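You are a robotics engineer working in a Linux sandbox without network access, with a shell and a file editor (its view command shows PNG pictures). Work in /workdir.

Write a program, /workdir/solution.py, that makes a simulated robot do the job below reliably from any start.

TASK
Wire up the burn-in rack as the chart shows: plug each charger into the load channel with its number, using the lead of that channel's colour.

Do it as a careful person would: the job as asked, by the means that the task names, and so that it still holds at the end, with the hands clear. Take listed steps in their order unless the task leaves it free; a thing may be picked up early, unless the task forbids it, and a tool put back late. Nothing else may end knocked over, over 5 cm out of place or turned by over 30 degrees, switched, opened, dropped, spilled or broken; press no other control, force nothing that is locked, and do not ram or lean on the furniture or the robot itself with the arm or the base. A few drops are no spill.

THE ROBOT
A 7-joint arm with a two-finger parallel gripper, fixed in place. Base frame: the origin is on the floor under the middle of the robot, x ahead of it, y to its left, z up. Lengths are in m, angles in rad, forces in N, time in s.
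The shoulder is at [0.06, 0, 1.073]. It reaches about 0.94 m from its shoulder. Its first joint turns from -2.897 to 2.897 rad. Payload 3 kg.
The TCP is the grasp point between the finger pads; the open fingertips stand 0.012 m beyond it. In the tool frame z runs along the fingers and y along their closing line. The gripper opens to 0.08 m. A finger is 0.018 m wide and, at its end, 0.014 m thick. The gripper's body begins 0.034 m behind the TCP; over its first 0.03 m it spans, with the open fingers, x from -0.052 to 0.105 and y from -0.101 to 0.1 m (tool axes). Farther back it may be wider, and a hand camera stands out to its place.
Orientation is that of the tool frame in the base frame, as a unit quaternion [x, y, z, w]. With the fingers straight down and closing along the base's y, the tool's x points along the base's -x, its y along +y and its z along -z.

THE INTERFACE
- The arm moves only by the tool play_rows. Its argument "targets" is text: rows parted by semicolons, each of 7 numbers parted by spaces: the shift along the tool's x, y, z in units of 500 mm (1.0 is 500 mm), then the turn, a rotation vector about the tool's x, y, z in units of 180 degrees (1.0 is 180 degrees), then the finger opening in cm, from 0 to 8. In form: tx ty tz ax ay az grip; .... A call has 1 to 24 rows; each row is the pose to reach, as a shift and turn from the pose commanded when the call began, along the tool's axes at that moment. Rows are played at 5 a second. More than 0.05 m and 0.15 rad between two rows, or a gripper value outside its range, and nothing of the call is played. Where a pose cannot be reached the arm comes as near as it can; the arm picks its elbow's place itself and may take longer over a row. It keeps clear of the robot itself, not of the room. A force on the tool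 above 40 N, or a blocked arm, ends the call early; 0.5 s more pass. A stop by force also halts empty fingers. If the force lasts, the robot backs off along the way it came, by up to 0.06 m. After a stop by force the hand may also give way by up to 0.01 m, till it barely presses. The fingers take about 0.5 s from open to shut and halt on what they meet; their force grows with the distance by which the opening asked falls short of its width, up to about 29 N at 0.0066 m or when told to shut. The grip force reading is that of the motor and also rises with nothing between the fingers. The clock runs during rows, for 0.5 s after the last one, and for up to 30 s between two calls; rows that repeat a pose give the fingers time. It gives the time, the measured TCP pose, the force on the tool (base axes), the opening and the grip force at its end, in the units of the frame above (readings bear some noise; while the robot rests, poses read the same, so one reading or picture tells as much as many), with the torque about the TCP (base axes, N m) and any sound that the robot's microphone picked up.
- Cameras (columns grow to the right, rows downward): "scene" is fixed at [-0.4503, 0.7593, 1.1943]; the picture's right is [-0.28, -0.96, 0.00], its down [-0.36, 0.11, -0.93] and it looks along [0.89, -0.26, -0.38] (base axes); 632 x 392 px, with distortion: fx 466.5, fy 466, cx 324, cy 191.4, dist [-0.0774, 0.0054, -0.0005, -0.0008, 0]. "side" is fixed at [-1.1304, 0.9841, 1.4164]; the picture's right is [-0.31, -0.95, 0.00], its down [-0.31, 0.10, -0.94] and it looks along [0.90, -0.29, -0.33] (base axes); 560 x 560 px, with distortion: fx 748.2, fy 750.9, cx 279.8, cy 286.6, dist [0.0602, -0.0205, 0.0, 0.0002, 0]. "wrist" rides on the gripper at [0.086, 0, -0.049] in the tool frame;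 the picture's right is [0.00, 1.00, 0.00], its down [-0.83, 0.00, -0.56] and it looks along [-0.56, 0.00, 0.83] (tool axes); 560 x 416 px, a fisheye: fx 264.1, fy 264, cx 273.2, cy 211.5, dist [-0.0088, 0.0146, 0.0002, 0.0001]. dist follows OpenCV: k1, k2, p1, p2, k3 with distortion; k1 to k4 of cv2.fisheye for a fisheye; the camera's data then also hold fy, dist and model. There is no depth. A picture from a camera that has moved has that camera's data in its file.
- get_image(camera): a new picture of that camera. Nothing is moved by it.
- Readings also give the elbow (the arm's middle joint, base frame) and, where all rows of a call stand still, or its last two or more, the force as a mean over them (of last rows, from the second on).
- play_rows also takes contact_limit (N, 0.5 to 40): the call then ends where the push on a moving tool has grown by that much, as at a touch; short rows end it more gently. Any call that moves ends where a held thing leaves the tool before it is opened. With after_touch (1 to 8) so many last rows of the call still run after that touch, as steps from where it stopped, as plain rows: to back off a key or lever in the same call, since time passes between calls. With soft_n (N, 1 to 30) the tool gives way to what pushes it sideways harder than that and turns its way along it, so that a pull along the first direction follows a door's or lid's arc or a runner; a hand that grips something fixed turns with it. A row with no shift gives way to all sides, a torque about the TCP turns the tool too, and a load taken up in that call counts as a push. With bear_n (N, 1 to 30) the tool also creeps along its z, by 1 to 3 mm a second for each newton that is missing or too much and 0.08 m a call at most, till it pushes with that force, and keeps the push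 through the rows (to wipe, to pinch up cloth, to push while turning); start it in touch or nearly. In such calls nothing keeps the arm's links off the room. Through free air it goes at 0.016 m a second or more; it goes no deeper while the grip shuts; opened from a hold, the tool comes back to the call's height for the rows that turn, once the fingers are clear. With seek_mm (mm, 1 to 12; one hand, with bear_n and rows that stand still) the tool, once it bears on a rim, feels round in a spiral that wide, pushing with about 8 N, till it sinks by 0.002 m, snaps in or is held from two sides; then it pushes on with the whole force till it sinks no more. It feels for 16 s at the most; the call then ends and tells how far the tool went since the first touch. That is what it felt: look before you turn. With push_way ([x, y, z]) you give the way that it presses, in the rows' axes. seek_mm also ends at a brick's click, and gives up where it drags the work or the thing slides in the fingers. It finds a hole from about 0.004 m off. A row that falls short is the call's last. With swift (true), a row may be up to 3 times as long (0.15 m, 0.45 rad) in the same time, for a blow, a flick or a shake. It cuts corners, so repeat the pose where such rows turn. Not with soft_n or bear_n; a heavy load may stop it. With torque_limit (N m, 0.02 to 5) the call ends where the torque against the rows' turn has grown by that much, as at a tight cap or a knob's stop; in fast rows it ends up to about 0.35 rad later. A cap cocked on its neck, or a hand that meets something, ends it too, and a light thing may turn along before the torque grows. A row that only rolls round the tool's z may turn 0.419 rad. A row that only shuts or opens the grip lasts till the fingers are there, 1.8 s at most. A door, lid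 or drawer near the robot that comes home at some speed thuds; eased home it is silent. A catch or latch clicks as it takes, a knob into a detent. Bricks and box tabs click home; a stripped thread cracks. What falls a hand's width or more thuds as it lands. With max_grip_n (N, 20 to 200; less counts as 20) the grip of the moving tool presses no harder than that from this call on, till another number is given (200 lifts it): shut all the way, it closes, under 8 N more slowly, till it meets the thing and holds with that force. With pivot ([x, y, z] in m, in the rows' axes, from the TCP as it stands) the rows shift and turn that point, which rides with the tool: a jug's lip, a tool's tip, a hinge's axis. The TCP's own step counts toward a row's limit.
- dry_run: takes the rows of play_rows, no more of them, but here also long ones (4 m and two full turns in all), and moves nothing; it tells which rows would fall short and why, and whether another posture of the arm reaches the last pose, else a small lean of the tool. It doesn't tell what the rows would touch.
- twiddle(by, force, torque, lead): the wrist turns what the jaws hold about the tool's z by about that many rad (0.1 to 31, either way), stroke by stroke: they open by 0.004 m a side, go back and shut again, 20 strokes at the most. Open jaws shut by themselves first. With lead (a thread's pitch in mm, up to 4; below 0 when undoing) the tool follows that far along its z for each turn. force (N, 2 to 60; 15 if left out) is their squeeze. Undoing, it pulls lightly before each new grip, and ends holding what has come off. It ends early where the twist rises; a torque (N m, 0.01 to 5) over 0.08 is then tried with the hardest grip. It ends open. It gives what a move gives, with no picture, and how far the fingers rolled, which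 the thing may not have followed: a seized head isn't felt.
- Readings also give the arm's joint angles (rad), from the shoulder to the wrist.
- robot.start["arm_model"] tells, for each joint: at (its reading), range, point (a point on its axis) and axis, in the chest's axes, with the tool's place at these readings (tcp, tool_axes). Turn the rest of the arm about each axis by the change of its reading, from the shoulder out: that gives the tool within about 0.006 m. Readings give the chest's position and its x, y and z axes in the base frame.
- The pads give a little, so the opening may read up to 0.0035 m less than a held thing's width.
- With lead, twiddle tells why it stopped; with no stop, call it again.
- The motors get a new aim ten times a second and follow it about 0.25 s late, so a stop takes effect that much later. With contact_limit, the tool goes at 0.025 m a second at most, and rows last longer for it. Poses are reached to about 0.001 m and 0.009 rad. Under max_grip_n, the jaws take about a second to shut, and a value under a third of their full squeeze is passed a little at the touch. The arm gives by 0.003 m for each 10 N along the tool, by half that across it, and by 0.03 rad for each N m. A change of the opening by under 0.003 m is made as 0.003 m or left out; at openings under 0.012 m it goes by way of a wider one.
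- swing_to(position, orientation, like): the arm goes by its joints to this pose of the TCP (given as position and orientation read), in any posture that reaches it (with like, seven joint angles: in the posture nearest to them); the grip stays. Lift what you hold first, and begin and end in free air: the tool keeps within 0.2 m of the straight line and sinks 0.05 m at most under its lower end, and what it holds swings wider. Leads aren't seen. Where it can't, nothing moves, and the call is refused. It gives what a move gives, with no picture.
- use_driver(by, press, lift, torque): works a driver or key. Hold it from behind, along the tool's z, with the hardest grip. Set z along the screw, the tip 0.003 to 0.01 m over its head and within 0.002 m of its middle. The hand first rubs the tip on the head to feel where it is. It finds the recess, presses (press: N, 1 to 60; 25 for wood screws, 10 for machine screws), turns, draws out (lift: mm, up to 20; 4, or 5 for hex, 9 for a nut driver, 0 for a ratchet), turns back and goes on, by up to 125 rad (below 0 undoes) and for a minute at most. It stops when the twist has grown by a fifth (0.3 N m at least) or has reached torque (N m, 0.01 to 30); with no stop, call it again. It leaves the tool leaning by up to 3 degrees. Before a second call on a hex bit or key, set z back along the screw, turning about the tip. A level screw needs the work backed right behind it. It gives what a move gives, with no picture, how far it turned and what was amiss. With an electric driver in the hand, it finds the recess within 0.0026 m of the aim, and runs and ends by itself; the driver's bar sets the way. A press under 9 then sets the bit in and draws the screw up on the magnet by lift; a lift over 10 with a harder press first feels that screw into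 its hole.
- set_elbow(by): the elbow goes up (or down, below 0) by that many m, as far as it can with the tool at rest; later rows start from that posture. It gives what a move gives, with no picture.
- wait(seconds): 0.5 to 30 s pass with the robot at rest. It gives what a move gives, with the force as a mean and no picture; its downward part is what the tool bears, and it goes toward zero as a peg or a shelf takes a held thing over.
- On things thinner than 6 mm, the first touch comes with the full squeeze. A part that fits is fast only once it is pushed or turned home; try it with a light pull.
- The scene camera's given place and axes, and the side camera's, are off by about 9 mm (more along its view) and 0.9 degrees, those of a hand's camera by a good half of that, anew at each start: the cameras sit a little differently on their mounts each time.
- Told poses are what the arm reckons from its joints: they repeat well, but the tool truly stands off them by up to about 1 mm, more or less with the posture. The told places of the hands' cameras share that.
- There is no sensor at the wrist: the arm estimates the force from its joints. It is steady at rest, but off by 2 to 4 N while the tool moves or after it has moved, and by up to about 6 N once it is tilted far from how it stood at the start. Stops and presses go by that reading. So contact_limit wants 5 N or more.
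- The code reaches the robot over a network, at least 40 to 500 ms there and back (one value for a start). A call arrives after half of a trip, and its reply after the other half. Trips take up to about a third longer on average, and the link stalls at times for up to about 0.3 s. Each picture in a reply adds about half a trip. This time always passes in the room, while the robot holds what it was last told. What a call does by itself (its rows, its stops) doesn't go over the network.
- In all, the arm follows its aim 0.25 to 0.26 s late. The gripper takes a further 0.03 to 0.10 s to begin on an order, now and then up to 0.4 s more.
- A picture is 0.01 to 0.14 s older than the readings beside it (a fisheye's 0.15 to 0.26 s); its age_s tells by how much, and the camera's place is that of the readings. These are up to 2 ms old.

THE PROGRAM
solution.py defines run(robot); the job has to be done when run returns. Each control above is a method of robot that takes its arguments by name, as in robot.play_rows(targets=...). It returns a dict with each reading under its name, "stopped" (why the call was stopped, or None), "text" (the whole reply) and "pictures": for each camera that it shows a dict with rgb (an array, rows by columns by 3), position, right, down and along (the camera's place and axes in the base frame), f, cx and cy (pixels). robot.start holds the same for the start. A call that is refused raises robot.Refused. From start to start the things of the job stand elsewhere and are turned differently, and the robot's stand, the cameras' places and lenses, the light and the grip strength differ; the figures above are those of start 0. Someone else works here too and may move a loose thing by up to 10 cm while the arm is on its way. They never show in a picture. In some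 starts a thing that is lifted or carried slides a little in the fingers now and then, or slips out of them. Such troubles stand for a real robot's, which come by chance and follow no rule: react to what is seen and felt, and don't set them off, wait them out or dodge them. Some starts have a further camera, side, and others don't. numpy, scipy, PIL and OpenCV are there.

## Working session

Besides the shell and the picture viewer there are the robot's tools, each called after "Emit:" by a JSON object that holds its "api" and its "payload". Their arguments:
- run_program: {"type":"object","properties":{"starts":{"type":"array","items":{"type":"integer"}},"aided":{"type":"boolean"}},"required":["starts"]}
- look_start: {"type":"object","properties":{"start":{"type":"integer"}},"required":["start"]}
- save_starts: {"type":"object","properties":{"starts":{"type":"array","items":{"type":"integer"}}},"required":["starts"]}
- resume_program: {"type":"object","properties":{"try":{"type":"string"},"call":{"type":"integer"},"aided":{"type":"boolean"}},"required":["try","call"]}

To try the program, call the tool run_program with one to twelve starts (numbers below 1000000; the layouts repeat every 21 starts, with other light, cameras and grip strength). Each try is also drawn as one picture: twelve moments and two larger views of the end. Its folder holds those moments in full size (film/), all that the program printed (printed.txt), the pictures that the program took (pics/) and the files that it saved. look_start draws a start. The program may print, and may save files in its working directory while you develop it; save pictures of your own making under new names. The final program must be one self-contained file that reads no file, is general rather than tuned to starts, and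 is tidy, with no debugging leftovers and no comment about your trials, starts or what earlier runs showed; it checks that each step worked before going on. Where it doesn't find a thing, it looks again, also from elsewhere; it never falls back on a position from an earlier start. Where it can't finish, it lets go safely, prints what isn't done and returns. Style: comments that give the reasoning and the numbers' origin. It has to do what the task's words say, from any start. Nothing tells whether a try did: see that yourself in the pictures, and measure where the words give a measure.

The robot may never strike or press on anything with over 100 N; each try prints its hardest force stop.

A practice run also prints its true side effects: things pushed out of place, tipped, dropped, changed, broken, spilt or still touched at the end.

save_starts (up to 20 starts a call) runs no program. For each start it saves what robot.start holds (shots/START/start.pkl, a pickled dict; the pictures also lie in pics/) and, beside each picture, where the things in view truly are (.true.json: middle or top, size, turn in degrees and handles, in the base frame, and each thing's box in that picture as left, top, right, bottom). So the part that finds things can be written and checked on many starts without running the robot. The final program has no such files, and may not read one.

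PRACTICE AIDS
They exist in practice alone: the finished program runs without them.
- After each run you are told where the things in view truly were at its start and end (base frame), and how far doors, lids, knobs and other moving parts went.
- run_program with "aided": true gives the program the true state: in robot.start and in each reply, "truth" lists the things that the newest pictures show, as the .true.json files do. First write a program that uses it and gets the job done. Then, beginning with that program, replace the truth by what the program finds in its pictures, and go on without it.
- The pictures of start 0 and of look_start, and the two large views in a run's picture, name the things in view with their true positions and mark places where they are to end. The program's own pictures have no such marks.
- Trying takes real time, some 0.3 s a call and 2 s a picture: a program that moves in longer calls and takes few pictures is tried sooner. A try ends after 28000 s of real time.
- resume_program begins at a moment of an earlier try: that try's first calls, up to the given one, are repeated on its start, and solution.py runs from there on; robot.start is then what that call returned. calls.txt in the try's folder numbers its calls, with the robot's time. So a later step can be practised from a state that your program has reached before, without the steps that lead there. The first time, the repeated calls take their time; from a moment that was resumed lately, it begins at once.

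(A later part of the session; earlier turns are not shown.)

```bash
cd /workdir && ls && wc -l src/* && cat build.sh && cat src/a_head.py src/b_view.py
```

```text
__pycache__
ba0.py
ba1.py
banks.pkl
brief.sh
build.sh
crop.py
dev.py
ed.py
fin.py
fin2.py
fin3.py
full.py
g0.pkl
g1.pkl
geo.py
hand.py
lib0.py
mid.py
mkres.py
mont.py
pics
poised.pkl
runs
see.py
shots
solution.py
src
src_022
src_023
src_029
start0
t1.py
t10.py
t11.py
t12.py
t13.py
t14.py
t15.py
t16.py
t17.py
t18.py
t19.py
t2.py
t20.py
t21.py
t22.py
t23.py
t24.py
t25.py
t26.py
t27.py
t28.py
t29.py
t3.py
t30.py
t31.py
t32.py
t33.py
t34.py
t35.py
t36.py
t37.py
t38.py
t39.py
t4.py
t5.py
t6.py
t7.py
t8.py
t9.py
t_mont.py
v
why.py
   81 src/a_head.py
  275 src/b_view.py
  266 src/c_leads.py
  143 src/d_arm.py
   48 src/e_survey.py
   89 src/f_grip.py
   85 src/g_push.py
  509 src/h_job.py
   13 src/x_probe.py
   11 src/x_survey.py
   86 src/z_dev.py
 1606 total
#!/bin/sh
cd /workdir; if [ "$1" = final ]; then cat src/[a-w]_*.py > solution.py; else cat src/[a-w]_*.py src/z_dev.py $1 > solution.py; fi; python3 -m py_compile solution.py && wc -l solution.py
"""Wire the burn-in rack: for each channel, its lead's flat plug goes into the charger and its barrel
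plug into the load bank.

Planning is done in the bank's frame: the origin is on the table under the middle of the bank's front
face, u runs to the right (channel 1 to 8), n into the rack and h up. A heading is measured from n,
anticlockwise. Lengths are in m, angles in rad.
"""
import contextlib
import itertools
import re

import cv2
import numpy as np
from scipy.optimize import least_squares
from scipy.spatial.transform import Rotation

UP = np.array([0.0, 0.0, 1.0])
AHEAD = np.array([0.0, 1.0, 0.0])

# The chart's colours, channel 1 first, and how they look to the cameras.
COLOURS = ("red", "yellow", "green", "blue", "orange", "white", "purple", "black")
LABEL_RGB = np.array([(175, 45, 45), (215, 180, 35), (50, 140, 65), (45, 80, 185),
                      (215, 105, 35), (215, 215, 210), (115, 60, 165), (45, 47, 52)], float)
BANK_RGB = np.array((55.0, 80.0, 115.0))

# The rack's dimensions, triangulated from hand-camera pictures. The table's height and the chargers'
# place behind the bank only start the search: the survey measures both.
TABLE_Z = 0.74
PITCH = 0.062
CHANNEL_U = (np.arange(8) - 3.5) * PITCH
BANK_HALF, BANK_DEPTH, BANK_TOP = 0.252, 0.07, 0.06
LABEL_HALF, LABEL_N, STRIP_H = 0.0223, (0.0026, 0.0326), (0.046, 0.055)
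SOCKET_H, SOCKET_RADIUS = 0.031, 0.0025
PORT_N, PORT_H, PORT_HALF = 0.1057, 0.1112, (0.0067, 0.0027)
# The bank and the chargers as boxes (low and high corner), with room for the play between the two.
FIXTURES = np.array([[(-BANK_HALF, 0, 0), (BANK_HALF, BANK_DEPTH, BANK_TOP)], [(-0.3, 0.085, 0), (0.3, 0.35, 0.13)]])


class Trouble(Exception):
    """A step didn't work; the caller lets go and looks again."""


def wrap(angle):
    return (angle + np.pi) % (2 * np.pi) - np.pi


def level(heading):
    """The level unit vector with this heading."""
    return np.array([-np.sin(heading), np.cos(heading), 0.0])


def tool_axes(heading, tilt=0.0):
    """The tool's axes (columns) for a plug with this heading. The camera is then over the cord, and a
    positive tilt points the fingers forward, which brings the wrist nearer to the shoulder."""
    ahead = level(heading)
    down = np.array([-ahead, np.cross(UP, ahead), -UP]).T
    return down @ Rotation.from_rotvec([0, -tilt, 0]).as_matrix()


class Frame:
    """A level frame whose second axis has the given yaw in the parent frame."""

    def __init__(self, x, y, z, yaw):
        self.origin, self.yaw = np.array([x, y, z], float), yaw
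        s, c = np.sin(yaw), np.cos(yaw)
        self.axes = np.array([[s, c, 0], [-c, s, 0], [0, 0, 1]])

    def out(self, points):
        return np.asarray(points) @ self.axes.T + self.origin

    def into(self, points):
        return (np.asarray(points) - self.origin) @ self.axes


BASE = Frame(0, 0, 0, np.pi / 2)


def box_corners(low, high):
    return np.array(list(itertools.product(*zip(low, high))), float)


# ---------------------------------------------------------------- pictures

class View:
    """One picture, with its camera placed in a chosen frame."""

    # The hand camera's told place and axes (rows: right, down, along) in the tool frame.
    MOUNT_AT = np.array([0.086, 0.0, -0.049])
    MOUNT_AXES = np.array([[0, 1, 0], [-0.8269, 0, -0.5623], [-0.5623, 0, 0.8269]])

    def __init__(self, picture, opening=None, mount=np.zeros(6)):
        """opening is the fingers', for a picture of the hand camera."""
        self.picture, self.opening = picture, opening
        self.rgb = picture["rgb"]
        self.told_axes = np.array([picture["right"], picture["down"], picture["along"]], float)
        self.told_at = np.array(picture["position"], float)
        self.place(BASE, mount)
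        self.clear = self.clear_pixels()

    def place(self, frame, mount):
        """Put the camera into a frame; mount is its true shift and turn from the told pose."""
        self.at = frame.into(self.told_at + mount[:3] @ self.told_axes)
        self.axes = Rotation.from_rotvec(mount[3:]).as_matrix().T @ self.told_axes @ frame.axes
        return self

    def project(self, points):
        """Pixels of points; those that the lens doesn't cover land far outside the picture."""
        p, k = self.picture, self.picture["dist"]
        x, y, z = np.moveaxis((np.asarray(points) - self.at) @ self.axes.T, -1, 0)
        if p["model"] == "fisheye":
            r = np.maximum(np.hypot(x, y), 1e-9)
            t = np.arctan2(r, z)
            t2 = t * t
            scale = np.where(t < 1.5, t * (1 + t2 * (k[0] + t2 * (k[1] + t2 * (k[2] + t2 * k[3])))), 9) / r
        else:
            z = np.maximum(z, 1e-3)
            r2 = (x * x + y * y) / z ** 2
            scale = np.where(r2 < 1.2, 1 + r2 * (k[0] + r2 * k[1]), 9) / z
        return np.stack([p["cx"] + p["f"] * scale * x, p["cy"] + p["fy"] * scale * y], -1)

    def tool_pose(self):
        """The TCP and the tool's axes in the base frame. The camera's told pose has finer digits than
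        the plain readings."""
        axes = Rotation.from_matrix(self.told_axes.T @ self.MOUNT_AXES).as_matrix()
        return self.told_at - axes @ self.MOUNT_AT, axes

    def clear_pixels(self):
        """Where the picture shows the room, not the hand or the fisheye's black corners."""
        clear = np.ones(self.rgb.shape[:2], np.uint8)
        if self.opening is None:
            return clear
        p = self.picture
        rows, cols = np.indices(clear.shape)
        clear[np.hypot(cols - p["cx"], rows - p["cy"]) > 1.04 * p["f"]] = 0
        tcp, axes = self.tool_pose()
        y = self.opening / 2
        parts = [box_corners((-0.011, y - 0.001, -0.016), (0.010, y + 0.016, 0.0135)),
                 np.r_[box_corners((-0.011, y, -0.016), (0.011, y + 0.017, -0.008)),
                       box_corners((-0.012, y + 0.006, -0.036), (0.016, y + 0.034, -0.030))]]
        for part, side in itertools.product(parts, (1, -1)):
            outline = self.project(tcp + part * (1, side, 1) @ axes.T).astype(np.int32)
            cv2.fillConvexPoly(clear, cv2.convexHull(outline), 0)
        palm = np.array([(0.032, y, -0.032) for y in np.linspace(-0.11, 0.11, 15)])
        edge = self.project(tcp + palm @ axes.T)
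        cv2.fillPoly(clear, [np.r_[edge, [(2000, 2000), (-2000, 2000)]].astype(np.int32)], 0)
        return clear

    def sample(self, points, image=None):
        """The picture's colours at a two-dimensional array of points, and which of them are in view."""
        q = self.project(points).astype(np.float32)
        return (cv2.remap(self.rgb if image is None else image, q, None, cv2.INTER_LINEAR),
                cv2.remap(self.clear, q, None, cv2.INTER_NEAREST) > 0)


def plane(us, ns, hs):
    """A grid of points; one of the three coordinates is a single number."""
    return np.squeeze(np.stack(np.meshgrid(us, ns, hs), -1))


def chroma(rgb):
    """Two colour ratios and the brightness, as logarithms: shade then changes the last alone."""
    r, g, b = np.moveaxis(np.log(np.asarray(rgb, np.float32) + 12), -1, 0)
    return np.stack([r - g, b - (r + g) / 2, (r + g + b) / 3], -1)


def likeness(features, rgb):
    """0 to 1; the widths cover the cameras' colour casts and exposures."""
    return np.exp(-0.5 * (((features - chroma(rgb)) / np.float32([0.25, 0.3, 0.55])) ** 2).sum(-1))


# ---------------------------------------------------------------- finding the rack

def spot_bank(view):
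    """Search a picture for the row of eight labels on navy. Gives a score (up to 8) and a rough frame."""
    cell = 0.005
    ticks = np.arange(-1.1, 1.1, cell)
    rgb, seen = view.place(BASE, np.zeros(6)).sample(plane(ticks, ticks, TABLE_Z + BANK_TOP))
    features = chroma(rgb)
    labels = [cv2.blur(likeness(features, c) * seen, (4, 4)) for c in LABEL_RGB]
    navy = cv2.blur(likeness(features, BANK_RGB) * seen, (2, 2))
    yaws = np.radians(np.arange(0, 360, 1.5))
    right, ahead = np.c_[np.sin(yaws), -np.cos(yaws)], np.c_[np.cos(yaws), np.sin(yaws)]
    best = (0.0, None)
    for k in (0, 1, 2, 4, 6):  # the colours that stand out from a grey room seed the search
        seeds = np.argwhere(labels[k] > 0.35)[:, ::-1]
        if not len(seeds):
            continue
        seeds = seeds[::len(seeds) // 1500 + 1]

        def at(image, u, n):
            q = np.clip(np.rint(seeds[:, None] + (u * right + n * ahead) / cell).astype(int), 0, len(ticks) - 1)
            return image[q[..., 1], q[..., 0]]

        score = sum(at(labels[c], u, 0) * (0.4 + 0.3 * at(navy, u + PITCH / 2, 0.01) + 0.3 * at(navy, u, 0.032))
                    for c, u in enumerate(CHANNEL_U - CHANNEL_U[k]))
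        i, j = np.unravel_index(score.argmax(), score.shape)
        if score[i, j] > best[0]:
            x, y = ticks[seeds[i]] - CHANNEL_U[k] * right[j] - np.mean(LABEL_N) * ahead[j]
            best = (score[i, j], Frame(x, y, TABLE_Z, wrap(yaws[j])))
    return best


def rack_outlines():
    """Short pieces (two ends each) of the edges of the labels, strips, sockets and ports; with each,
    from how far it can be measured, and whether it is on a charger."""
    def quad(corners, count):
        corners = np.array(corners)
        return [(a + (b - a) * t, a + (b - a) * (t + 0.01)) for a, b in zip(corners, np.roll(corners, 1, 0))
                for t in np.linspace(0.2, 0.8, count)]

    ring = ((-1, 0), (1, 0), (1, 1), (-1, 1))
    pieces, ranges, on_charger = [], [], []
    for u in CHANNEL_U:
        label = quad([(u + s * LABEL_HALF, LABEL_N[i], BANK_TOP) for s, i in ring], 4)
        strip = quad([(u + s * LABEL_HALF, 0, STRIP_H[i]) for s, i in ring], 4)
        socket = [[(u + SOCKET_RADIUS * np.cos(b), 0, SOCKET_H + SOCKET_RADIUS * np.sin(b)) for b in (a, a + 0.01)]
                  for a in np.arange(8) * np.pi / 4]
        port = quad([(u + s * PORT_HALF[0], 0, PORT_H + (2 * i - 1) * PORT_HALF[1]) for s, i in ring], 3)
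        for group, limit in ((label, 0.3), (strip, 0.25), (socket, 0.16), (port, 0.3)):
            pieces += group
            ranges += [limit] * len(group)
            on_charger += [group is port] * len(group)
    return np.array(pieces), np.array(ranges), np.array(on_charger)


def find_edges(view, pieces, reach):
    """The strongest edge within reach (px) across each piece: found or not, its pixel and its normal."""
    start, end = np.moveaxis(view.project(pieces), 1, 0)
    normal = (end - start)[:, ::-1] * (-1, 1)
    normal /= np.linalg.norm(normal, axis=1)[:, None] + 1e-12
    steps = np.arange(-reach - 0.5, reach + 0.51, 0.25)
    line = (start[:, None] + normal[:, None] * steps[:, None]).astype(np.float32)
    profile = cv2.remap(cv2.GaussianBlur(view.rgb.astype(np.float32), (0, 0), 0.6), line, None, cv2.INTER_LINEAR)
    slope = np.linalg.norm(profile[:, 4:] - profile[:, :-4], axis=-1)
    peak = slope.argmax(1)
    found = (peak > 0) & (peak < slope.shape[1] - 1) & (slope.max(1) > 6)
    found &= cv2.remap(view.clear, line, None, cv2.INTER_NEAREST).all(1)
    weight = np.clip(slope - 0.7 * slope.max(1)[:, None], 0, None)
    offset = weight @ steps[2:-2] / (weight.sum(1) + 1e-9)
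    return found, start + normal * offset[:, None], normal


def patch_scores(match, seen, size, surround):
    """By how much a box of this size (cells) stands out from its surround, all over a match map."""
    outer = tuple(s + 2 * surround for s in size)
    inside, around = cv2.blur(match, size), cv2.blur(match, outer)
    share = np.prod(size) / np.prod(outer)
    return (inside - around) / (1 - share) * (cv2.blur(seen.astype(np.float32), outer) > 0.97)


class Rack:
    """The hand camera's true mount, the frame of the bank as it was surveyed, and within that frame the
    chargers and the bank as it stands now. Views at several headings and tilts tell the mount's error
    from the rack's place."""

    # One sigma of each unknown, and 0 for one that is held: the mount as the robot's data give it, the rest loose.
    SURVEYING = np.r_[[0.004] * 3, [0.007] * 3, 0.05, 0.05, 0.01, 0.2, 0.02, 0.01, 0.005, 0.02, np.zeros(4)]
    FOLLOWING = np.r_[np.zeros(14), 0.02, 0.02, 0, 0.05]

    def __init__(self, rough):
        self.start = np.r_[np.zeros(6), rough.origin, rough.yaw, 0, PORT_N, 0, np.pi / 2, 0, 0, 0, np.pi / 2]
        self.adopt(self.start)

    def adopt(self, values):
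        self.values, self.mount = values, values[:6]
        self.frame, self.chargers, self.bank = (Frame(*part) for part in values[6:].reshape(3, 4))

    def placed(self, points, on_charger):
        return np.where(on_charger, self.chargers.out(points).T, self.bank.out(points).T).T

    def solve(self, views, sightings, noise, spread):
        """sightings, per view: model points, on a charger or not, their pixels, the measured directions.
        Gives what each then misses by (px)."""
        free, values = spread > 0, self.values.copy()

        def misses(unknowns):
            values[free] = unknowns
            self.adopt(values)
            out = [(unknowns - self.start[free]) / spread[free] * noise]
            for view, (points, on_charger, pixels, normals) in zip(views, sightings):
                shown = view.place(self.frame, self.mount).project(self.placed(points, on_charger))
                out.append(((shown - pixels) * normals).sum(1))
            return np.concatenate(out)

        fit = least_squares(misses, values[free], loss="cauchy", f_scale=noise, x_scale=spread[free])
        return abs(misses(fit.x))[free.sum():]

    def port_scores(self, view, us):
        """A grid on the chargers' faces, in steps of 0.5 mm, and how like a port's middle each point is."""
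        grid = self.chargers.out(plane(us, 0, PORT_H + np.arange(-20, 21) * 0.0005).swapaxes(0, 1))
        image, seen = view.sample(grid)
        return grid, patch_scores(-chroma(image)[..., 2], seen, (27, 11), 4)

    def find_row(self, views):
        """The chargers stand up to half a pitch to one side of the bank, so one port alone can't tell
        which it is: slide all eight along together."""
        us, shifts = np.arange(-0.35, 0.35, 0.0005), np.arange(-0.06, 0.06, 0.001)
        scores = np.max([self.port_scores(view, us)[1].max(0) for view in views], 0)
        values = self.values.copy()
        values[10] += shifts[np.interp(CHANNEL_U + shifts[:, None], us, scores).sum(1).argmax()]
        self.adopt(values)

    def middles(self, view, ports):
        """Sightings of the middles of the labels (and ports), searched for within 2 cm of the model."""
        view.place(self.frame, self.mount)
        points, on_charger, pixels = [], [], []
        for u, rgb in zip(CHANNEL_U, LABEL_RGB):
            label = np.array([u, np.mean(LABEL_N), BANK_TOP])
            grid = self.bank.out(label + plane(np.arange(-45, 46), np.arange(-38, 39), 0) * 0.001)
            image, seen = view.sample(grid)
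            searches = [(label, False, 0.2, grid, patch_scores(likeness(chroma(image), rgb), seen, (45, 31), 3))]
            if ports:
                searches.append(((u, 0, PORT_H), True, 0.4, *self.port_scores(view, u + np.arange(-50, 51) * 0.0005)))
            for middle, is_port, least, grid, scores in searches:
                if scores.max() > least:
                    points.append(middle)
                    on_charger.append(is_port)
                    pixels.append(view.project(grid.reshape(-1, 3)[scores.argmax()]))
        twice = np.repeat(np.arange(len(points)), 2)
        return (np.reshape(points, (-1, 3))[twice], np.array(on_charger, bool)[twice],
                np.reshape(pixels, (-1, 2))[twice], np.tile(np.eye(2), (len(points), 1)))

    def fit_edges(self, views, spread):
        """Gives for each edge that was found its miss (px), and whether it is on a charger."""
        pieces, ranges, on_charger = rack_outlines()
        for reach in (3, 2, 1.5, 1.5):
            placed, sightings = self.placed(pieces, on_charger), []
            for view in views:
                found, pixels, normals = find_edges(view, placed, reach)
                found &= np.linalg.norm(placed[:, 0] - view.at, axis=1) < ranges
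                sightings.append((pieces[found, 0], on_charger[found], pixels[found], normals[found]))
            misses = self.solve(views, sightings, 0.5, spread)
        return misses, np.concatenate([sighting[1] for sighting in sightings])

    def fit(self, views):
        """Middles first, then edges. True if the model sits on the pictures."""
        self.solve(views, [self.middles(view, False) for view in views], 2.0, self.SURVEYING)
        self.find_row(views)
        for _ in range(2):
            self.solve(views, [self.middles(view, True) for view in views], 2.0, self.SURVEYING)
        misses, on_charger = self.fit_edges(views, self.SURVEYING)
        return np.median(misses) < 0.35 and on_charger.sum() > 100

    def follow(self, view):
        """The bank stands loose on the table, and a long push slides it back by some millimetres. Its labels
        show that, but one that is half hidden misleads: so the edges are fitted from the labels and from
        several slides, and the fit that meets the most of them is kept."""
        before, fits = self.values, []
        self.solve([view], [self.middles(view, False)], 2.0, self.FOLLOWING)
        for start in [self.values] + [before + np.r_[np.zeros(15), slide, 0, 0] for slide in (0, 0.0035, 0.007)]:
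            self.adopt(start)
            fits.append(((self.fit_edges([view], self.FOLLOWING)[0] < 0.6).sum(), self.values))
        met, values = max(fits, key=lambda fit: fit[0])
        self.adopt(values if met > 50 else before)
```

```bash
cd /workdir && cat src/c_leads.py src/d_arm.py
```

```text
# ---------------------------------------------------------------- finding the leads

FLAT, BARREL = 0, 1
KINDS = ("flat", "barrel")
WHITE, BLACK, BARE, UNSEEN = 5, 7, 8, 9
CORD, LUMP = 1, 2
# A plug's body is 28 mm long, with 10 mm of metal in front and a 10 mm sleeve behind.
BODY_HALF, METAL, SLEEVE = 0.014, 0.010, 0.010
WIDTH, HEIGHT, METAL_WIDTH = (0.016, 0.011), (0.009, 0.011), (0.013, 0.004)
# The six hues as multiples of the table's colour beside them, which takes out cast and exposure.
HUES = {0: (1.47, 0.50, 0.44), 1: (1.86, 1.44, 0.34), 2: (0.52, 1.08, 0.63),
        3: (0.49, 0.73, 1.37), 4: (1.85, 0.94, 0.41), 6: (1.02, 0.62, 1.24)}


def disc(size):
    return cv2.getStructuringElement(cv2.MORPH_ELLIPSE, (size, size))


class Plug:
    """A plug's pose: the middle of its body, its heading, its pitch (tip up is positive) and its roll."""

    def __init__(self, channel, kind, at, heading, pitch=0.0, roll=0.0):
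        self.channel, self.kind, self.at = channel, kind, np.array(at, float)
        self.heading, self.pitch, self.roll, self.misfit = heading, pitch, roll, 0.0

    @property
    def axes(self):
        """Rows, before the roll: along, to the left, up."""
        ahead = level(self.heading)
        along = ahead * np.cos(self.pitch) + UP * np.sin(self.pitch)
        left = np.array([-ahead[1], ahead[0], 0])
        return np.array([along, left, UP * np.cos(self.pitch) - ahead * np.sin(self.pitch)])

    @property
    def section(self):
        """The corners of the body's cross-section (left, up), less their rounding."""
        s, c = np.sin(self.roll), np.cos(self.roll)
        half = np.array([WIDTH[self.kind], HEIGHT[self.kind]]) / 2 - 0.0004
        return box_corners(-half, half) @ [[c, s], [-s, c]]

    def parts(self):
        """Corner points of the body, of the sleeve with a stub of cord, and of the metal."""
        w, t = METAL_WIDTH[self.kind] / 2, HEIGHT[self.kind] / 2
        section = self.section + np.sign(self.section) * (0.0004, 0)
        # The lower edges lie in shade; a white plug's sides are as dull as the table nearly to the top.
        section[:, 1] = np.maximum(section[:, 1], t - 0.0015 if self.channel == WHITE else 0.001 - t)
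        body = np.array([(along, *corner) for along in (-BODY_HALF, BODY_HALF) for corner in section])
        sleeve = np.r_[box_corners((-BODY_HALF, -0.003, -0.002), (-BODY_HALF, 0.003, 0.002)),
                       box_corners((-0.034, -0.0018, -0.001), (-0.034, 0.0018, 0.001))]
        metal = box_corners((BODY_HALF, -w, -0.003), (BODY_HALF + METAL, w, 0.003))
        return [self.at + part @ self.axes for part in (body, sleeve, metal)]


class Sheet:
    """A picture redrawn on the table's plane in 1 mm cells, each with the lead whose colour it has."""

    CELL, H = 0.001, 0.005
    # The part of the plane that is looked at: the table's front and both sides of the bank.
    LOW, HIGH = np.array([-0.5, -0.27]), np.array([0.5, 0.16])

    def __init__(self, view, middle, reach):
        self.eye, self.middle = view.at, middle
        self.low = np.clip(middle[:2] - reach, self.LOW, self.HIGH - 0.1)
        high = np.clip(middle[:2] + reach, self.LOW + 0.1, self.HIGH)
        grid = plane(np.arange(self.low[0], high[0], self.CELL), np.arange(self.low[1], high[1], self.CELL), self.H)
        self.grid = grid[..., :2].astype(np.float32)
        rgb, seen = view.sample(grid)
        for box in FIXTURES:
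            box = box_corners(*box + np.array([[-0.004], [0.004]]) * (1, 1, 0))
            box[:, 2] = np.minimum(box[:, 2], self.eye[2] - 0.02)
            hidden = cv2.convexHull(self.cells(self.cast(box)).astype(np.int32))
            seen &= cv2.fillConvexPoly(np.ones(seen.shape, np.uint8), hidden, 0) > 0
        self.label, self.share = self.classify(*self.over_table(rgb, seen))
        # The shadow at the foot of a fixture is as dark as the black lead.
        for low, high in FIXTURES:
            foot = ((grid > low - 0.016) & (grid < high + 0.016)).all(-1) & (self.label == BLACK)
            self.label[foot], self.share[foot] = UNSEEN, 0
        self.owners = np.where((self.share > 0.5) | (self.label == UNSEEN), self.label, BARE).astype(np.uint8)

    def over_table(self, rgb, seen):
        """Each cell's colour as a multiple of the bare table's around it, and which cells are table."""
        def spread(image, cells):
            small = cv2.resize(image, None, fx=0.25, fy=0.25, interpolation=cv2.INTER_AREA)
            return cv2.resize(cv2.GaussianBlur(small, (0, 0), cells / 4), seen.shape[::-1])

        rgb = cv2.GaussianBlur(rgb.astype(np.float32), (0, 0), 0.6) + 1
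        table = np.median(rgb[seen][::7], 0) if seen.any() else np.float32(100)
        for limit, cells in ((0.45, 36), (0.3, 16)):
            odd = np.uint8(abs(np.log(rgb / table)).max(-1) > limit)
            weight = np.float32(seen & (cv2.dilate(odd * seen, disc(11)) == 0)) + np.float32(1e-4)
            table = spread(rgb * weight[..., None], cells) / spread(weight, cells)[..., None]
        # Toward the table's rim, an odd patch wider than two plugs side by side is the floor or the tray.
        rim = (self.grid[..., 1] < -0.19) | (abs(self.grid[..., 0]) > 0.38)
        floor = cv2.morphologyEx(odd | ~seen, cv2.MORPH_OPEN, np.ones((41, 41), np.uint8))
        return rgb / table, seen & ~(rim & (floor > 0))

    @staticmethod
    def classify(ratio, seen):
        """For each cell the likeliest lead, and how much of the cell that lead fills (0 to 1)."""
        light = ratio.mean(-1)
        tint = (ratio - light[..., None]) / (light[..., None] + 0.1)
        hues = np.float32(list(HUES.values()))
        hues = (hues - hues.mean(1)[:, None]) / (hues.mean(1)[:, None] + 0.1)
        size = np.linalg.norm(hues, axis=1)
        along = tint @ (hues / size[:, None]).T
        best = along.argmax(-1)
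        label = np.uint8(list(HUES))[best]
        share = np.clip((along.max(-1) / size[best] - 0.45) / 0.4 + 0.5, 0, 1)
        # White is 1.8 times as bright as the table. Black is 0.25 to 0.55 times as bright, and its gloss
        # is a little redder than the table; shadows keep the table's tint and mostly stay above 0.6.
        dark = light - 2 * np.clip(ratio[..., 0] - ratio[..., 1], 0, 0.05)
        for grey, fill in ((WHITE, (light - 1.3) / 0.4 + 0.5), (BLACK, (0.56 - dark) / 0.2 + 0.5)):
            wins = (share < 0.5) & (fill > share)
            label[wins], share[wins] = grey, np.minimum(fill, 1)[wins]
        label[share <= 0], label[~seen] = BARE, UNSEEN
        return label, share.astype(np.float32)

    def cast(self, points):
        """Where points appear on the sheet."""
        span = points - self.eye
        return (self.eye + span * ((self.H - self.eye[2]) / span[..., 2])[..., None])[..., :2]

    def cells(self, points):
        return (np.asarray(points)[..., :2] - self.low) / self.CELL

    def lookup(self, image, points, outside):
        q = self.cells(points).astype(np.float32).reshape(1, -1, 2)
        return cv2.remap(image, q, None, cv2.INTER_NEAREST, borderValue=outside).reshape(np.shape(points)[:-1])

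    def evidence(self, channel):
        """How much of each cell is this lead's, and whether that is known: another lead may hide it.
        Dark cells count as known, since most of them are shadows."""
        return self.share * (self.label == channel), np.isin(self.owners, (channel, BARE, BLACK))

    def outside(self, plug, grid):
        """The distance of cells from the plug's outline (negative inside), and from its metal's."""
        gaps = []
        for part in plug.parts():
            hull = cv2.convexHull(self.cast(part).astype(np.float32))[:, 0]
            normals = (np.roll(hull, -1, 0) - hull)[:, ::-1] * np.float32([1, -1])
            normals /= np.linalg.norm(normals, axis=1)[:, None] + 1e-12
            gaps.append((grid @ normals.T - (hull * normals).sum(1)).max(-1))
        return np.minimum(gaps[0], gaps[1]), gaps[2]

    def candidates(self, channel, kinds):
        """Rough poses of either plug on each patch of the colour that is thicker than a cord."""
        share, known = self.evidence(channel)
        vote = cv2.blur((2 * share - 1) * known, (2, 2)).astype(np.float32)
        vote = cv2.copyMakeBorder(vote, 80, 80, 80, 80, cv2.BORDER_CONSTANT, value=0)
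        _, _, stats, middles = cv2.connectedComponentsWithStats(np.uint8(cv2.blur(share, (9, 9)) > 0.75))
        offsets = plane(np.arange(-20, 21), np.arange(-20, 21), 0)[..., :2] * 2 * self.CELL
        found = []
        for i in np.argsort(-stats[1:, 4])[:4] + 1:
            if not 12 < stats[i, 4] < 2000:
                continue
            col, row = np.rint(middles[i]).astype(int)
            window = vote[row + 16:row + 145:2, col + 16:col + 145:2]
            for kind in kinds:
                middle, scores = np.r_[self.grid[row, col], HEIGHT[kind] / 2], []
                headings = np.arange(30) * 2 * np.pi / 30
                for heading in headings:
                    gap = self.outside(Plug(channel, kind, middle, heading), middle[:2] + offsets)[0]
                    template = np.interp(gap, (-0.001, 0.001, 0.003, 0.004), (1, -0.5, -0.5, 0))
                    scores.append(cv2.matchTemplate(window, np.float32(template), cv2.TM_CCORR) / abs(template).sum())
                scores = np.array(scores)
                for _ in range(2):  # a patch can be two plugs that touch
                    j, y, x = np.unravel_index(scores.argmax(), scores.shape)
                    if scores[j, y, x] > 0.4:
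                        found.append(Plug(channel, kind, middle + np.array([x - 12, y - 12, 0]) * 2 * self.CELL,
                                          headings[j]))
                    scores[:, max(y - 4, 0):y + 5, max(x - 4, 0):x + 5] = -1
        return found

    def fits(self, channel, kinds=(FLAT, BARREL)):
        return [fit_plug([self], rough) for rough in self.candidates(channel, kinds)]

    def trace(self, plug, length):
        """Points 3 mm apart along the cord behind a plug, each with its heading toward the plug. Where
        another lead lies over the cord, the trace goes straight on."""
        share = cv2.GaussianBlur(self.evidence(plug.channel)[0], (0, 0), 1.5)
        at, heading = plug.at - level(plug.heading) * (BODY_HALF + SLEEVE), plug.heading
        turns, trail, lost = np.linspace(-0.6, 0.6, 25), [], 0
        while len(trail) * 0.003 < length and lost < 5:
            rays = np.array([at - np.outer(np.arange(3, 13) * 0.001, level(heading + turn)) for turn in turns])
            heading += 0.6 * turns[(self.lookup(share, rays, 0).mean(1) - 0.15 * abs(turns)).argmax()]
            at = at - 0.003 * level(heading)
            lost = lost + 1 if self.lookup(self.owners, at, UNSEEN) in (BARE, UNSEEN) else 0
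            trail.append((at, heading))
        return trail[:len(trail) - lost]

    def cord_points(self, channel):
        """Points all along the middle of a lead, each with both headings of the lead there."""
        own = cv2.GaussianBlur(np.float32(self.owners == channel), (0, 0), 1.5)
        slope_n, slope_u = np.gradient(own)
        sine, cosine = (cv2.blur(image, (15, 15)) for image in (2 * slope_u * slope_n, slope_u ** 2 - slope_n ** 2))
        cells = np.argwhere((own > 0.6) & (own > cv2.dilate(own, disc(5)) - 0.05))[::8]
        return [(np.r_[self.grid[row, col], 0], np.arctan2(sine[row, col], cosine[row, col]) / 2 + turn)
                for row, col in cells for turn in (0, np.pi)]

    def clutter(self, plug=None):
        """What lies on each cell, apart from the given plug: nothing (0), a CORD or a LUMP."""
        owners = self.owners.copy()
        if plug:
            owners[np.minimum(*self.outside(plug, self.grid)) < 0.002] = BARE
        bodies = sum(cv2.morphologyEx(np.uint8(owners == channel), cv2.MORPH_OPEN, disc(8)) for channel in range(8))
        # Near a plug's body even thin things stand high: they are its sleeve or its metal.
        return np.uint8(owners < BARE) * (CORD + (cv2.dilate(bodies, disc(19)) > 0)).astype(np.uint8)


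def fit_plug(sheets, rough):
    """Fit the plug's outline to the sheets. Two sheets from different places also give its height and
    pitch, for it may rest on a cord. The misfit is the wrong area as a share of the outline's."""
    samples = []
    for sheet in sheets:
        share, known = sheet.evidence(rough.channel)
        col, row = np.rint(sheet.cells(rough.at)).astype(int)
        window = np.s_[max(row - 48, 0):max(row + 49, 0), max(col - 48, 0):max(col + 49, 0)]
        gap, metal_gap = sheet.outside(rough, sheet.grid[window])
        # The cord tells front from back, so the lane ahead of the plug counts too.
        reverse = Plug(rough.channel, rough.kind, rough.at, rough.heading + np.pi)
        near = (gap < 0.005) | (sheet.outside(reverse, sheet.grid[window])[0] < 0.002)
        # The metal often mirrors something as bright as the white lead; a flat blade can also look black.
        if rough.channel == WHITE or (rough.channel, rough.kind) == (BLACK, FLAT):
            near &= (metal_gap > 0) | (gap < -0.002)
        if len(sheets) > 1:  # the cord behind the sleeve bends up or down, which isn't the plug's pitch
            near &= (sheet.grid[window] - sheet.cast(rough.at)) @ level(rough.heading)[:2] > -0.022
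        near &= known[window]
        samples.append((sheet.grid[window][near], share[window][near]))
    # Steps in u, n and heading; in height and pitch; in roll. Its cord can hold a barrel plug on edge.
    steps = np.array([0.001, 0.001, 0.04, 0.001, 0.04, 0.15])
    free = np.array([True] * 3 + [len(sheets) > 1] * 2 + [rough.kind == BARREL])

    def posed(x):
        change = np.zeros(6)
        change[free] = x * steps[free]
        plug = Plug(rough.channel, rough.kind, rough.at + (*change[:2], 0), wrap(rough.heading + change[2]),
                    change[4], change[5] + 0.3 * free[5])
        plug.at[2] = plug.section[:, 1].max() + 0.0004 + max(change[3], -0.001)
        return plug

    def fills(x):
        return [np.clip(0.5 - sheet.outside(posed(x), grid)[0] / 0.0025, 0, 1)
                for sheet, (grid, _) in zip(sheets, samples)]

    def misses(x):
        return np.concatenate([fill - share for fill, (_, share) in zip(fills(x), samples)] + [0.3 * x])

    x = least_squares(lambda y: misses(y - 10), np.full(free.sum(), 10.0), diff_step=0.005, max_nfev=12,
                      xtol=1e-3).x - 10
    plug = posed(x)
    wrong, shown = (misses(x)[:-len(x)] ** 2).sum(), sum(fill.sum() for fill in fills(x))
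    whole = len(sheets) * (2 * BODY_HALF * WIDTH[plug.kind] + 0.00005) / Sheet.CELL ** 2
    plug.misfit = (wrong + 0.7 * max(whole - shown, 0)) / max(shown, whole)
    return plug


def best_pair(fits, cost=lambda plug: plug.misfit):
    """A lead's plugs by kind: of these fits, at most one of each kind and one to a patch, with the least
    cost in all. A good fit has a misfit under 0.15; a plug that is left out counts as 0.3."""
    choices = [[None] + [plug for plug in fits if plug.kind == kind] for kind in (FLAT, BARREL)]
    best = min((pair for pair in itertools.product(*choices)
                if None in pair or np.linalg.norm(pair[0].at - pair[1].at) > 0.011),
               key=lambda pair: sum(cost(plug) if plug else 0.3 for plug in pair))
    return {plug.kind: plug for plug in best if plug}


# ---------------------------------------------------------------- the arm

# Of the arm's 0.719 m: as far as it works with ease, and as far as it may go. A push is commanded up to
# 8 mm beyond where the hand is, and that must not carry the elbow past straight.
EASY_STRETCH, FULL_STRETCH = 0.69, 0.705
# High over the table's front, where a swing has its 0.2 m of room.
OVERVIEW = (0.0, -0.15, 0.31)


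class Arm:
    """Moves and pictures in the bank's frame."""

    def __init__(self, robot):
        self.robot, self.reading = robot, robot.start
        self.frame, self.mount = BASE, np.zeros(6)
        self.grip = 0.08
        self.sounds = []
        model = robot.start["arm_model"]
        self.shoulder = np.array(robot.start["chest position"]) + model["point"][0]
        self.wrist_range = model["range"][6]
        self.precise = None

    def base_pose(self):
        if self.precise is not None:
            return self.precise
        return np.array(self.reading["position"]), Rotation.from_quat(self.reading["orientation"]).as_matrix()

    @property
    def at(self):
        return self.frame.into(self.base_pose()[0])

    @property
    def axes(self):
        return self.frame.axes.T @ self.base_pose()[1]

    @property
    def tilt(self):
        return np.arctan2(-self.axes[2, 0], -self.axes[2, 2])

    @property
    def heading(self):
        """With as many full turns as the last joint's reading shows."""
        across = self.axes[:, 1]
        near = self.azimuth(self.at) - self.reading["joint angles"][6]
        return near + wrap(np.arctan2(-across[1], -across[0]) - near)

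    @property
    def width(self):
        return self.reading["grip_width"]

    @property
    def force(self):
        return np.array(self.reading.get("mean force") or self.reading["wrist_force"]) @ self.frame.axes

    def azimuth(self, at):
        """The heading from the shoulder to a point. The last joint reads about azimuth less heading."""
        u, n, _ = at - self.frame.into(self.shoulder)
        return np.arctan2(-u, n)

    def heading_range(self, at, margin=0.3):
        return self.azimuth(at) - self.wrist_range[1] + margin, self.azimuth(at) - self.wrist_range[0] - margin

    def unwound(self, at, heading):
        """The heading with the number of full turns that suits the last joint."""
        middle = np.mean(self.heading_range(at))
        return middle + wrap(heading - middle)

    def stretch(self, at, heading, tilt):
        """How far the wrist's centre would be from the shoulder; 0.719 is the arm's whole length. That
        centre lies 0.2068 behind the TCP and 0.088 off the tool's axis (from the arm's model)."""
        axis = tool_axes(heading, tilt)[:, 2]
        span = self.frame.into(self.shoulder) - (np.asarray(at) - 0.2068 * axis)
        along = span @ axis
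        return np.hypot(np.linalg.norm(span - along * axis) - 0.088, along)

    def listen(self, reply):
        """A plug snaps as it goes home and pops as it comes out."""
        self.sounds += re.findall("snap|pop", " ".join(re.findall("^heard.*", reply["text"], re.MULTILINE)))
        return reply

    def note(self, reply):
        self.reading, self.precise = self.listen(reply), None

    def play(self, poses, **options):
        """Play (place, axes, opening) rows. They are reckoned from the measured pose, so playing the
        same pose again takes out what is left of an error."""
        at, axes = self.at, self.axes
        rows = [np.r_[(p - at) @ axes / 0.5, Rotation.from_matrix(axes.T @ r).as_rotvec() / np.pi, grip * 100]
                for p, r, grip in poses]
        self.note(self.robot.play_rows(targets=";".join(" ".join("%.5f" % v for v in row) for row in rows), **options))
        return not self.reading["stopped"]

    def move(self, *stations, step=0.04, hold=0, grip=None, **options):
        """Go through (place, heading, tilt) stations in straight lines. False if it was stopped."""
        self.grip = self.grip if grip is None else grip
        last, poses = np.r_[self.at, self.heading, self.tilt], []
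        for at, heading, tilt in stations:
            goal = np.r_[at, heading, tilt]
            count = int(max(np.linalg.norm((goal - last)[:3]) / step, np.linalg.norm((goal - last)[3:]) / 0.125)) + 1
            poses += [(p[:3], tool_axes(*p[3:]), self.grip) for p in np.linspace(last, goal, count + 1)[1:]]
            last = goal
        poses += poses[-1:] * hold
        return all(self.play(poses[i:i + 24], **options) for i in range(0, len(poses), 24))

    def shift(self, by, rows=1, hold=0, grip=None, **options):
        """Move by a vector without turning."""
        self.grip = self.grip if grip is None else grip
        return self.play([(self.at + np.asarray(by) * min(i / rows, 1), self.axes, self.grip)
                          for i in range(1, rows + hold + 1)], **options)

    def unwind(self):
        """Straight moves can wind the first and third joints against each other till they reach their
        ends, or leave the elbow past straight (0.47). A swing brings back the posture of the start."""
        joints = self.reading["joint angles"]
        if abs(joints[2]) > 0.5 or joints[3] < 0.5:
            self.move((self.at * (1, 1, 0) + UP * OVERVIEW[2], self.heading, self.tilt), (OVERVIEW, 0.0, 0.0))
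            x, y, z = self.frame.out(OVERVIEW)
            like = np.array(self.robot.start["joint angles"]) * (0, 1, 0, 1, 0, 1, 0)
            like[[0, 6]] = np.arctan2(y, x), self.azimuth(OVERVIEW)
            self.note(self.robot.swing_to(position=[x, y, z], like=like.tolist(), orientation=Rotation.from_matrix(
                self.frame.axes @ tool_axes(0.0)).as_quat().tolist()))

    def look(self):
        picture = self.listen(self.robot.get_image(camera="wrist"))["pictures"]["wrist"]
        view = View(picture, self.width, self.mount).place(self.frame, self.mount)
        self.precise = view.tool_pose()
        return view

    def within_reach(self, at, heading, tilt):
        """The station, brought toward the shoulder and into the last joint's range as far as need be."""
        at = np.array(at, float)
        inward = (self.frame.into(self.shoulder) - at) * (1, 1, 0)
        while self.stretch(at, heading, tilt) > EASY_STRETCH:
            at += 0.01 * inward / np.linalg.norm(inward)
        return at, np.clip(self.unwound(at, heading), *self.heading_range(at)), tilt

    def view_from(self, at, heading=0.0, tilt=0.0):
        """A picture from there, or from as near to there as the arm reaches. It is taken at rest, since
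        the hand camera's pictures are up to 0.26 s old."""
        self.move(self.within_reach(at, heading, tilt), hold=2)
        return self.look()
```

```bash
cd /workdir && cat src/e_survey.py src/f_grip.py src/g_push.py
```

```text
# ---------------------------------------------------------------- the survey

# Place, heading and tilt of the survey's pictures. The turned ones show the camera's sideways error,
# the tilted ones its error in height; the hand stays at least 4 cm off the rack in all of them.
SURVEY = (((-0.2, -0.08, 0.18), 0.0, 0.1), ((-0.13, 0.02, 0.15), 0.0, 0.45), ((-0.08, -0.06, 0.15), 0.9, 0.0),
          ((0.0, -0.08, 0.2), 0.0, -0.3), ((0.0, -0.06, 0.08), 0.0, 0.0), ((0.08, -0.06, 0.15), -0.9, 0.0),
          ((0.13, 0.02, 0.15), 0.0, 0.45), ((0.2, -0.08, 0.18), 0.0, 0.0))


def approach_bank(arm, rough):
    """Look down at where the bank is thought to be, till the hand camera agrees. Gives its frame or None."""
    for _ in range(3):
        arm.frame = rough
        score, found = spot_bank(arm.view_from(OVERVIEW))
        if score < 1.5:
            return None
        if np.linalg.norm(found.origin - rough.origin) < 0.05 and abs(wrap(found.yaw - rough.yaw)) < 0.2:
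            return found
        rough = found
    return None


def bank_guesses(arm):
    """Rough frames of the bank: from the start's pictures, then from a sweep of the hand round the robot."""
    spots = [spot_bank(View(picture)) for picture in arm.robot.start["pictures"].values()]
    yield from (frame for score, frame in sorted(spots, key=lambda spot: -spot[0]) if score > 1.0)
    for yaw in (0.8, 0.0, -0.8, -1.6, 1.6):
        arm.frame = Frame(0, 0, TABLE_Z, yaw)
        score, frame = spot_bank(arm.view_from((0, 0.42, 0.4), 0.0, 0.35))
        if score > 1.0:
            yield frame


def survey(arm):
    """Find the rack and measure it. Afterwards the arm works in the bank's frame."""
    for guess in bank_guesses(arm):
        rough = approach_bank(arm, guess)
        if rough is None:
            continue
        arm.frame, rack = rough, Rack(rough)
        views = [arm.view_from(*station) for station in SURVEY]
        if rack.fit(views):
            arm.frame, arm.mount = rack.frame, rack.mount
            return rack
        arm.move((OVERVIEW, 0, 0))
    raise Trouble("the rack wasn't found")


# ---------------------------------------------------------------- choosing a grip

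FINGER_HALF, FINGER_THICK, FINGER_TIP = 0.009, 0.014, 0.012
CORD_THICK = 0.0036
# The last joint is planned to stay this far from its ends.
WRIST_MARGIN = 0.12
# Beyond 0.5 the hand camera would come down on the table.
TILTS = np.arange(0, 0.51, 0.1)
# The upright of the rack with the chart on it.
UPRIGHT = np.array([(-0.3, 0.15, 0), (0.3, 0.35, 0.36)])


def hand_outline(opening):
    """Points on the underside of the hand, in the tool frame: the robot's data, narrowed by touching."""
    palm = [(x, y, z) for x, z in ((-0.018, -0.035), (0.018, -0.035), (-0.03, -0.05), (0.03, -0.05))
            for y in np.linspace(-0.101, 0.101, 21)]
    bulge = [(-0.052, y, -0.04) for y in np.linspace(-0.04, 0.04, 5)]
    camera = [(x, y, z) for x, z in ((0.075, -0.045), (0.095, -0.048), (0.105, -0.058)) for y in (-0.025, 0, 0.025)]
    fingers = [(x, side * (opening / 2 + y), z) for x in (-0.01, 0.01) for side in (-1, 1)
               for y, z in ((0, FINGER_TIP), (FINGER_THICK, FINGER_TIP), (0.017, -0.01), (0.034, -0.03))]
    return np.array(palm + bulge + camera + fingers)


def under_fingers(at, heading, inner, outer):
    """A point for each square millimetre under both fingers, from inner to outer off the middle."""
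    side = np.arange(inner, outer, 0.001)
    along, across = np.meshgrid(np.linspace(-0.01, 0.01, 21), np.r_[side, -side])
    return at + along[..., None] * level(heading) + across[..., None] * level(heading + np.pi / 2)


class Grip:
    """Where the hand shuts: over a point of the table, with the fingertips at the height floor."""

    def __init__(self, over, heading, tilt, opening, floor, cost):
        tips = FINGER_TIP * np.cos(tilt) + FINGER_HALF * abs(np.sin(tilt))
        self.at = over * (1, 1, 0) - level(heading) * FINGER_TIP * np.sin(tilt) + UP * (floor + tips)
        self.heading, self.tilt, self.opening, self.floor, self.cost = heading, tilt, opening, floor, cost

    def station(self, rise=0.0):
        return self.at + UP * rise, self.heading, self.tilt


def plug_grips(sheet, plug):
    """Grips on a plug's body for which the fingers find room. 3 mm behind the middle is best: the
    fingers then stay off the face even if the plug slides back in them."""
    clutter, width = sheet.clutter(plug), np.ptp(plug.section[:, 0]) + 0.0008
    for slide, yaw, gap in itertools.product((-0.003, 0, -0.006, 0.003), (0, -0.18, 0.18, -0.36, 0.36), (0.006, 0.0025)):
        # Jaws that are set askew turn the plug into line as they shut.
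        over, heading = plug.at + slide * level(plug.heading), plug.heading + yaw
        opening = width / np.cos(yaw) + 2 * FINGER_HALF * abs(np.tan(yaw)) + 2 * gap
        below = sheet.lookup(clutter, under_fingers(over, heading, width / 2, opening / 2 + FINGER_THICK + 0.001), 0)
        if (below == LUMP).sum() > 8:
            continue
        cords = (below == CORD).sum() > 8
        floor = max(CORD_THICK + 0.0002 if cords else 0.001, plug.at[2] - HEIGHT[plug.kind] / 2)
        cost = abs(slide + 0.003) * 100 + abs(yaw) * 3 + 0.5 * (gap < 0.004) + 0.5 * cords
        for tilt in TILTS:
            yield Grip(over, heading, tilt, opening, floor, cost)


def cord_grips(sheet, channel, points, ends, opening=0.012):
    """Grips at these points of a cord, where nothing lies under the fingers and no other lead between
    them; the nearer to one of the ends, the better."""
    clutter = sheet.clutter()
    for over, heading in points:
        below = sheet.lookup(clutter, under_fingers(over, heading, opening / 2 - 0.0015,
                                                    opening / 2 + FINGER_THICK + 0.001), 0)
        middle, between = (sheet.lookup(sheet.owners, under_fingers(over, heading, 0, half), BARE)
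                           for half in (0.002, opening / 2))
        if (below > 0).sum() < 12 and (middle == channel).mean() > 0.5 and (between[between != channel] < BARE).sum() < 25:
            cost = 17 * min(np.linalg.norm((over - end)[:2]) for end in ends)
            for tilt in TILTS:
                yield Grip(over, heading, tilt, opening, 0.0004, cost)


def lead_grips(sheet, channel):
    """Grips on any part of a lead. Held by a plug, all of it hangs straight; held by its cord, it hangs
    double; both strands at once are the last resort."""
    plugs, points = best_pair(sheet.fits(channel)).values(), sheet.cord_points(channel)
    ends = [plug.at for plug in plugs] or [sheet.eye]
    groups = [(1 - plug.kind, plug_grips(sheet, plug)) for plug in plugs]
    groups += [(extra, cord_grips(sheet, channel, points, ends, opening))
               for extra, opening in ((3, 0.012), (7, 0.028), (8, 0.05))]
    for extra, grips in groups:
        for grip in grips:
            grip.cost += extra
            yield grip


# ---------------------------------------------------------------- pushing a plug home

# A plug's middle is this far before the face when its tip is 4 mm off, and when it is home.
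POISED, HOME = 0.028, 0.016


def standing_out(view, mouth, heading, channel, kind):
    """How far short of HOME a plug shows in a picture from above: its body is the box of one colour
    that stands out from its surround. Infinite if there is no such box before the mouth."""
    cell, way = 0.0005, level(heading)
    across, along = np.meshgrid(np.arange(-26, 27) * cell, np.arange(-109.5, 10) * cell)
    top = mouth + UP * HEIGHT[kind] / 2
    features = chroma(view.sample(top + along[..., None] * way + across[..., None] * np.cross(way, UP))[0])
    lane, middle = abs(across) < WIDTH[kind] / 2 - 0.001, abs(along + 0.018) < 0.009
    # Another cord may lie over the plug, so only the likeliest third of the cells give its colour.
    core = features[lane & middle]
    own = np.median(core[np.argsort(-likeness(core, LABEL_RGB[channel]))[:len(core) // 3]], 0)
    # Shade dims a plug toward the face: the stronger its tint, the less its brightness counts.
    spread = np.array([0.12, 0.12, 0.25]) + np.array([0.25, 0.25, 0.4]) * np.linalg.norm(own[:2])
    match = np.exp(-0.5 * (((features - own) / spread) ** 2).sum(-1))
    if match[middle & lane].mean() - match[middle & (abs(across) > WIDTH[kind] / 2 + 0.002)].mean() < 0.2:
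        return np.inf
    # From behind, the lit part of the rear face shows too, and makes the body look longer.
    sight = top - way * (HOME + BODY_HALF) - view.at
    length = 2 * BODY_HALF + 0.8 * HEIGHT[kind] * max(sight @ way / -sight[2], 0)

    def edge(at):
        return (match * lane * np.sign(at - along) * (abs(at - along) < 0.003)).sum()

    return max(np.arange(-6, 21) * cell,
               key=lambda out: edge(BODY_HALF - HOME - out) - edge(BODY_HALF - HOME - out - length))


class Push:
    """Ways to get the held plug into the port before it. Made while the plug is still clear of it."""

    # A plug takes about 14 N; the robot's estimate is off by up to 6 N, and the fingers hold over 30 N.
    FORCE = 24
    # What the push grows by per metre of commanded travel across the tool, measured on a seated plug.
    STIFFNESS = 2900.0

    def __init__(self, arm, mouth, heading):
        self.arm, self.mouth, self.heading, self.way = arm, mouth, heading, level(heading)
        self.free, self.heard, self.start = arm.force @ self.way, len(arm.sounds), arm.at

    @property
    def home(self):
        return self.arm.sounds[self.heard:][-1:] == ["snap"]

    @property
    def bearing(self):
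        return {"bear_n": self.FORCE, "push_way": list(self.way @ self.arm.axes)}

    def ease(self):
        """Take off the push but for 7 N; any pull would draw the plug out again. A stop at a touch eases
        it by itself, which the reading shows only a moment later."""
        self.arm.shift(np.zeros(3))
        excess = self.free - self.arm.force @ self.way - 7
        if excess > 0:
            self.arm.shift(-self.way * excess / self.STIFFNESS, hold=1)

    def straight(self, distance):
        """The rows go 7 mm beyond home, for the arm gives way by that much."""
        self.arm.shift(self.way * (distance + 0.007), rows=22, hold=2, contact_limit=self.FORCE)

    def seek(self, radius):
        """Feel round for the hole. True if the metal is then at least half-way in."""
        arm = self.arm
        self.ease()
        arm.shift(-self.way * 0.003, hold=1)
        arm.shift(np.zeros(3), hold=5, seek_mm=radius, **self.bearing)
        deep = (arm.at - self.start) @ self.way > POISED - HOME - METAL / 2
        return self.home or (deep and "held from two sides" in arm.reading["text"])

    def rock(self):
        """A plug that sits askew in the fingers sticks short of home: tip it up and down under the
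        push, about the mouth. The hand never leans toward the rack."""
        arm, at, tilt = self.arm, self.arm.at, self.arm.tilt
        for pitch in (0.06, -0.06, 0.13, -0.13, 0.2, 0.0):
            turn = Rotation.from_rotvec(np.cross(self.way, UP) * pitch)
            station = self.mouth + turn.apply(at - self.mouth), self.heading, tilt + pitch
            if not self.home and tilt + pitch > -0.04 and arm.stretch(*station) < FULL_STRETCH:
                arm.move(station, hold=4, **self.bearing)
```

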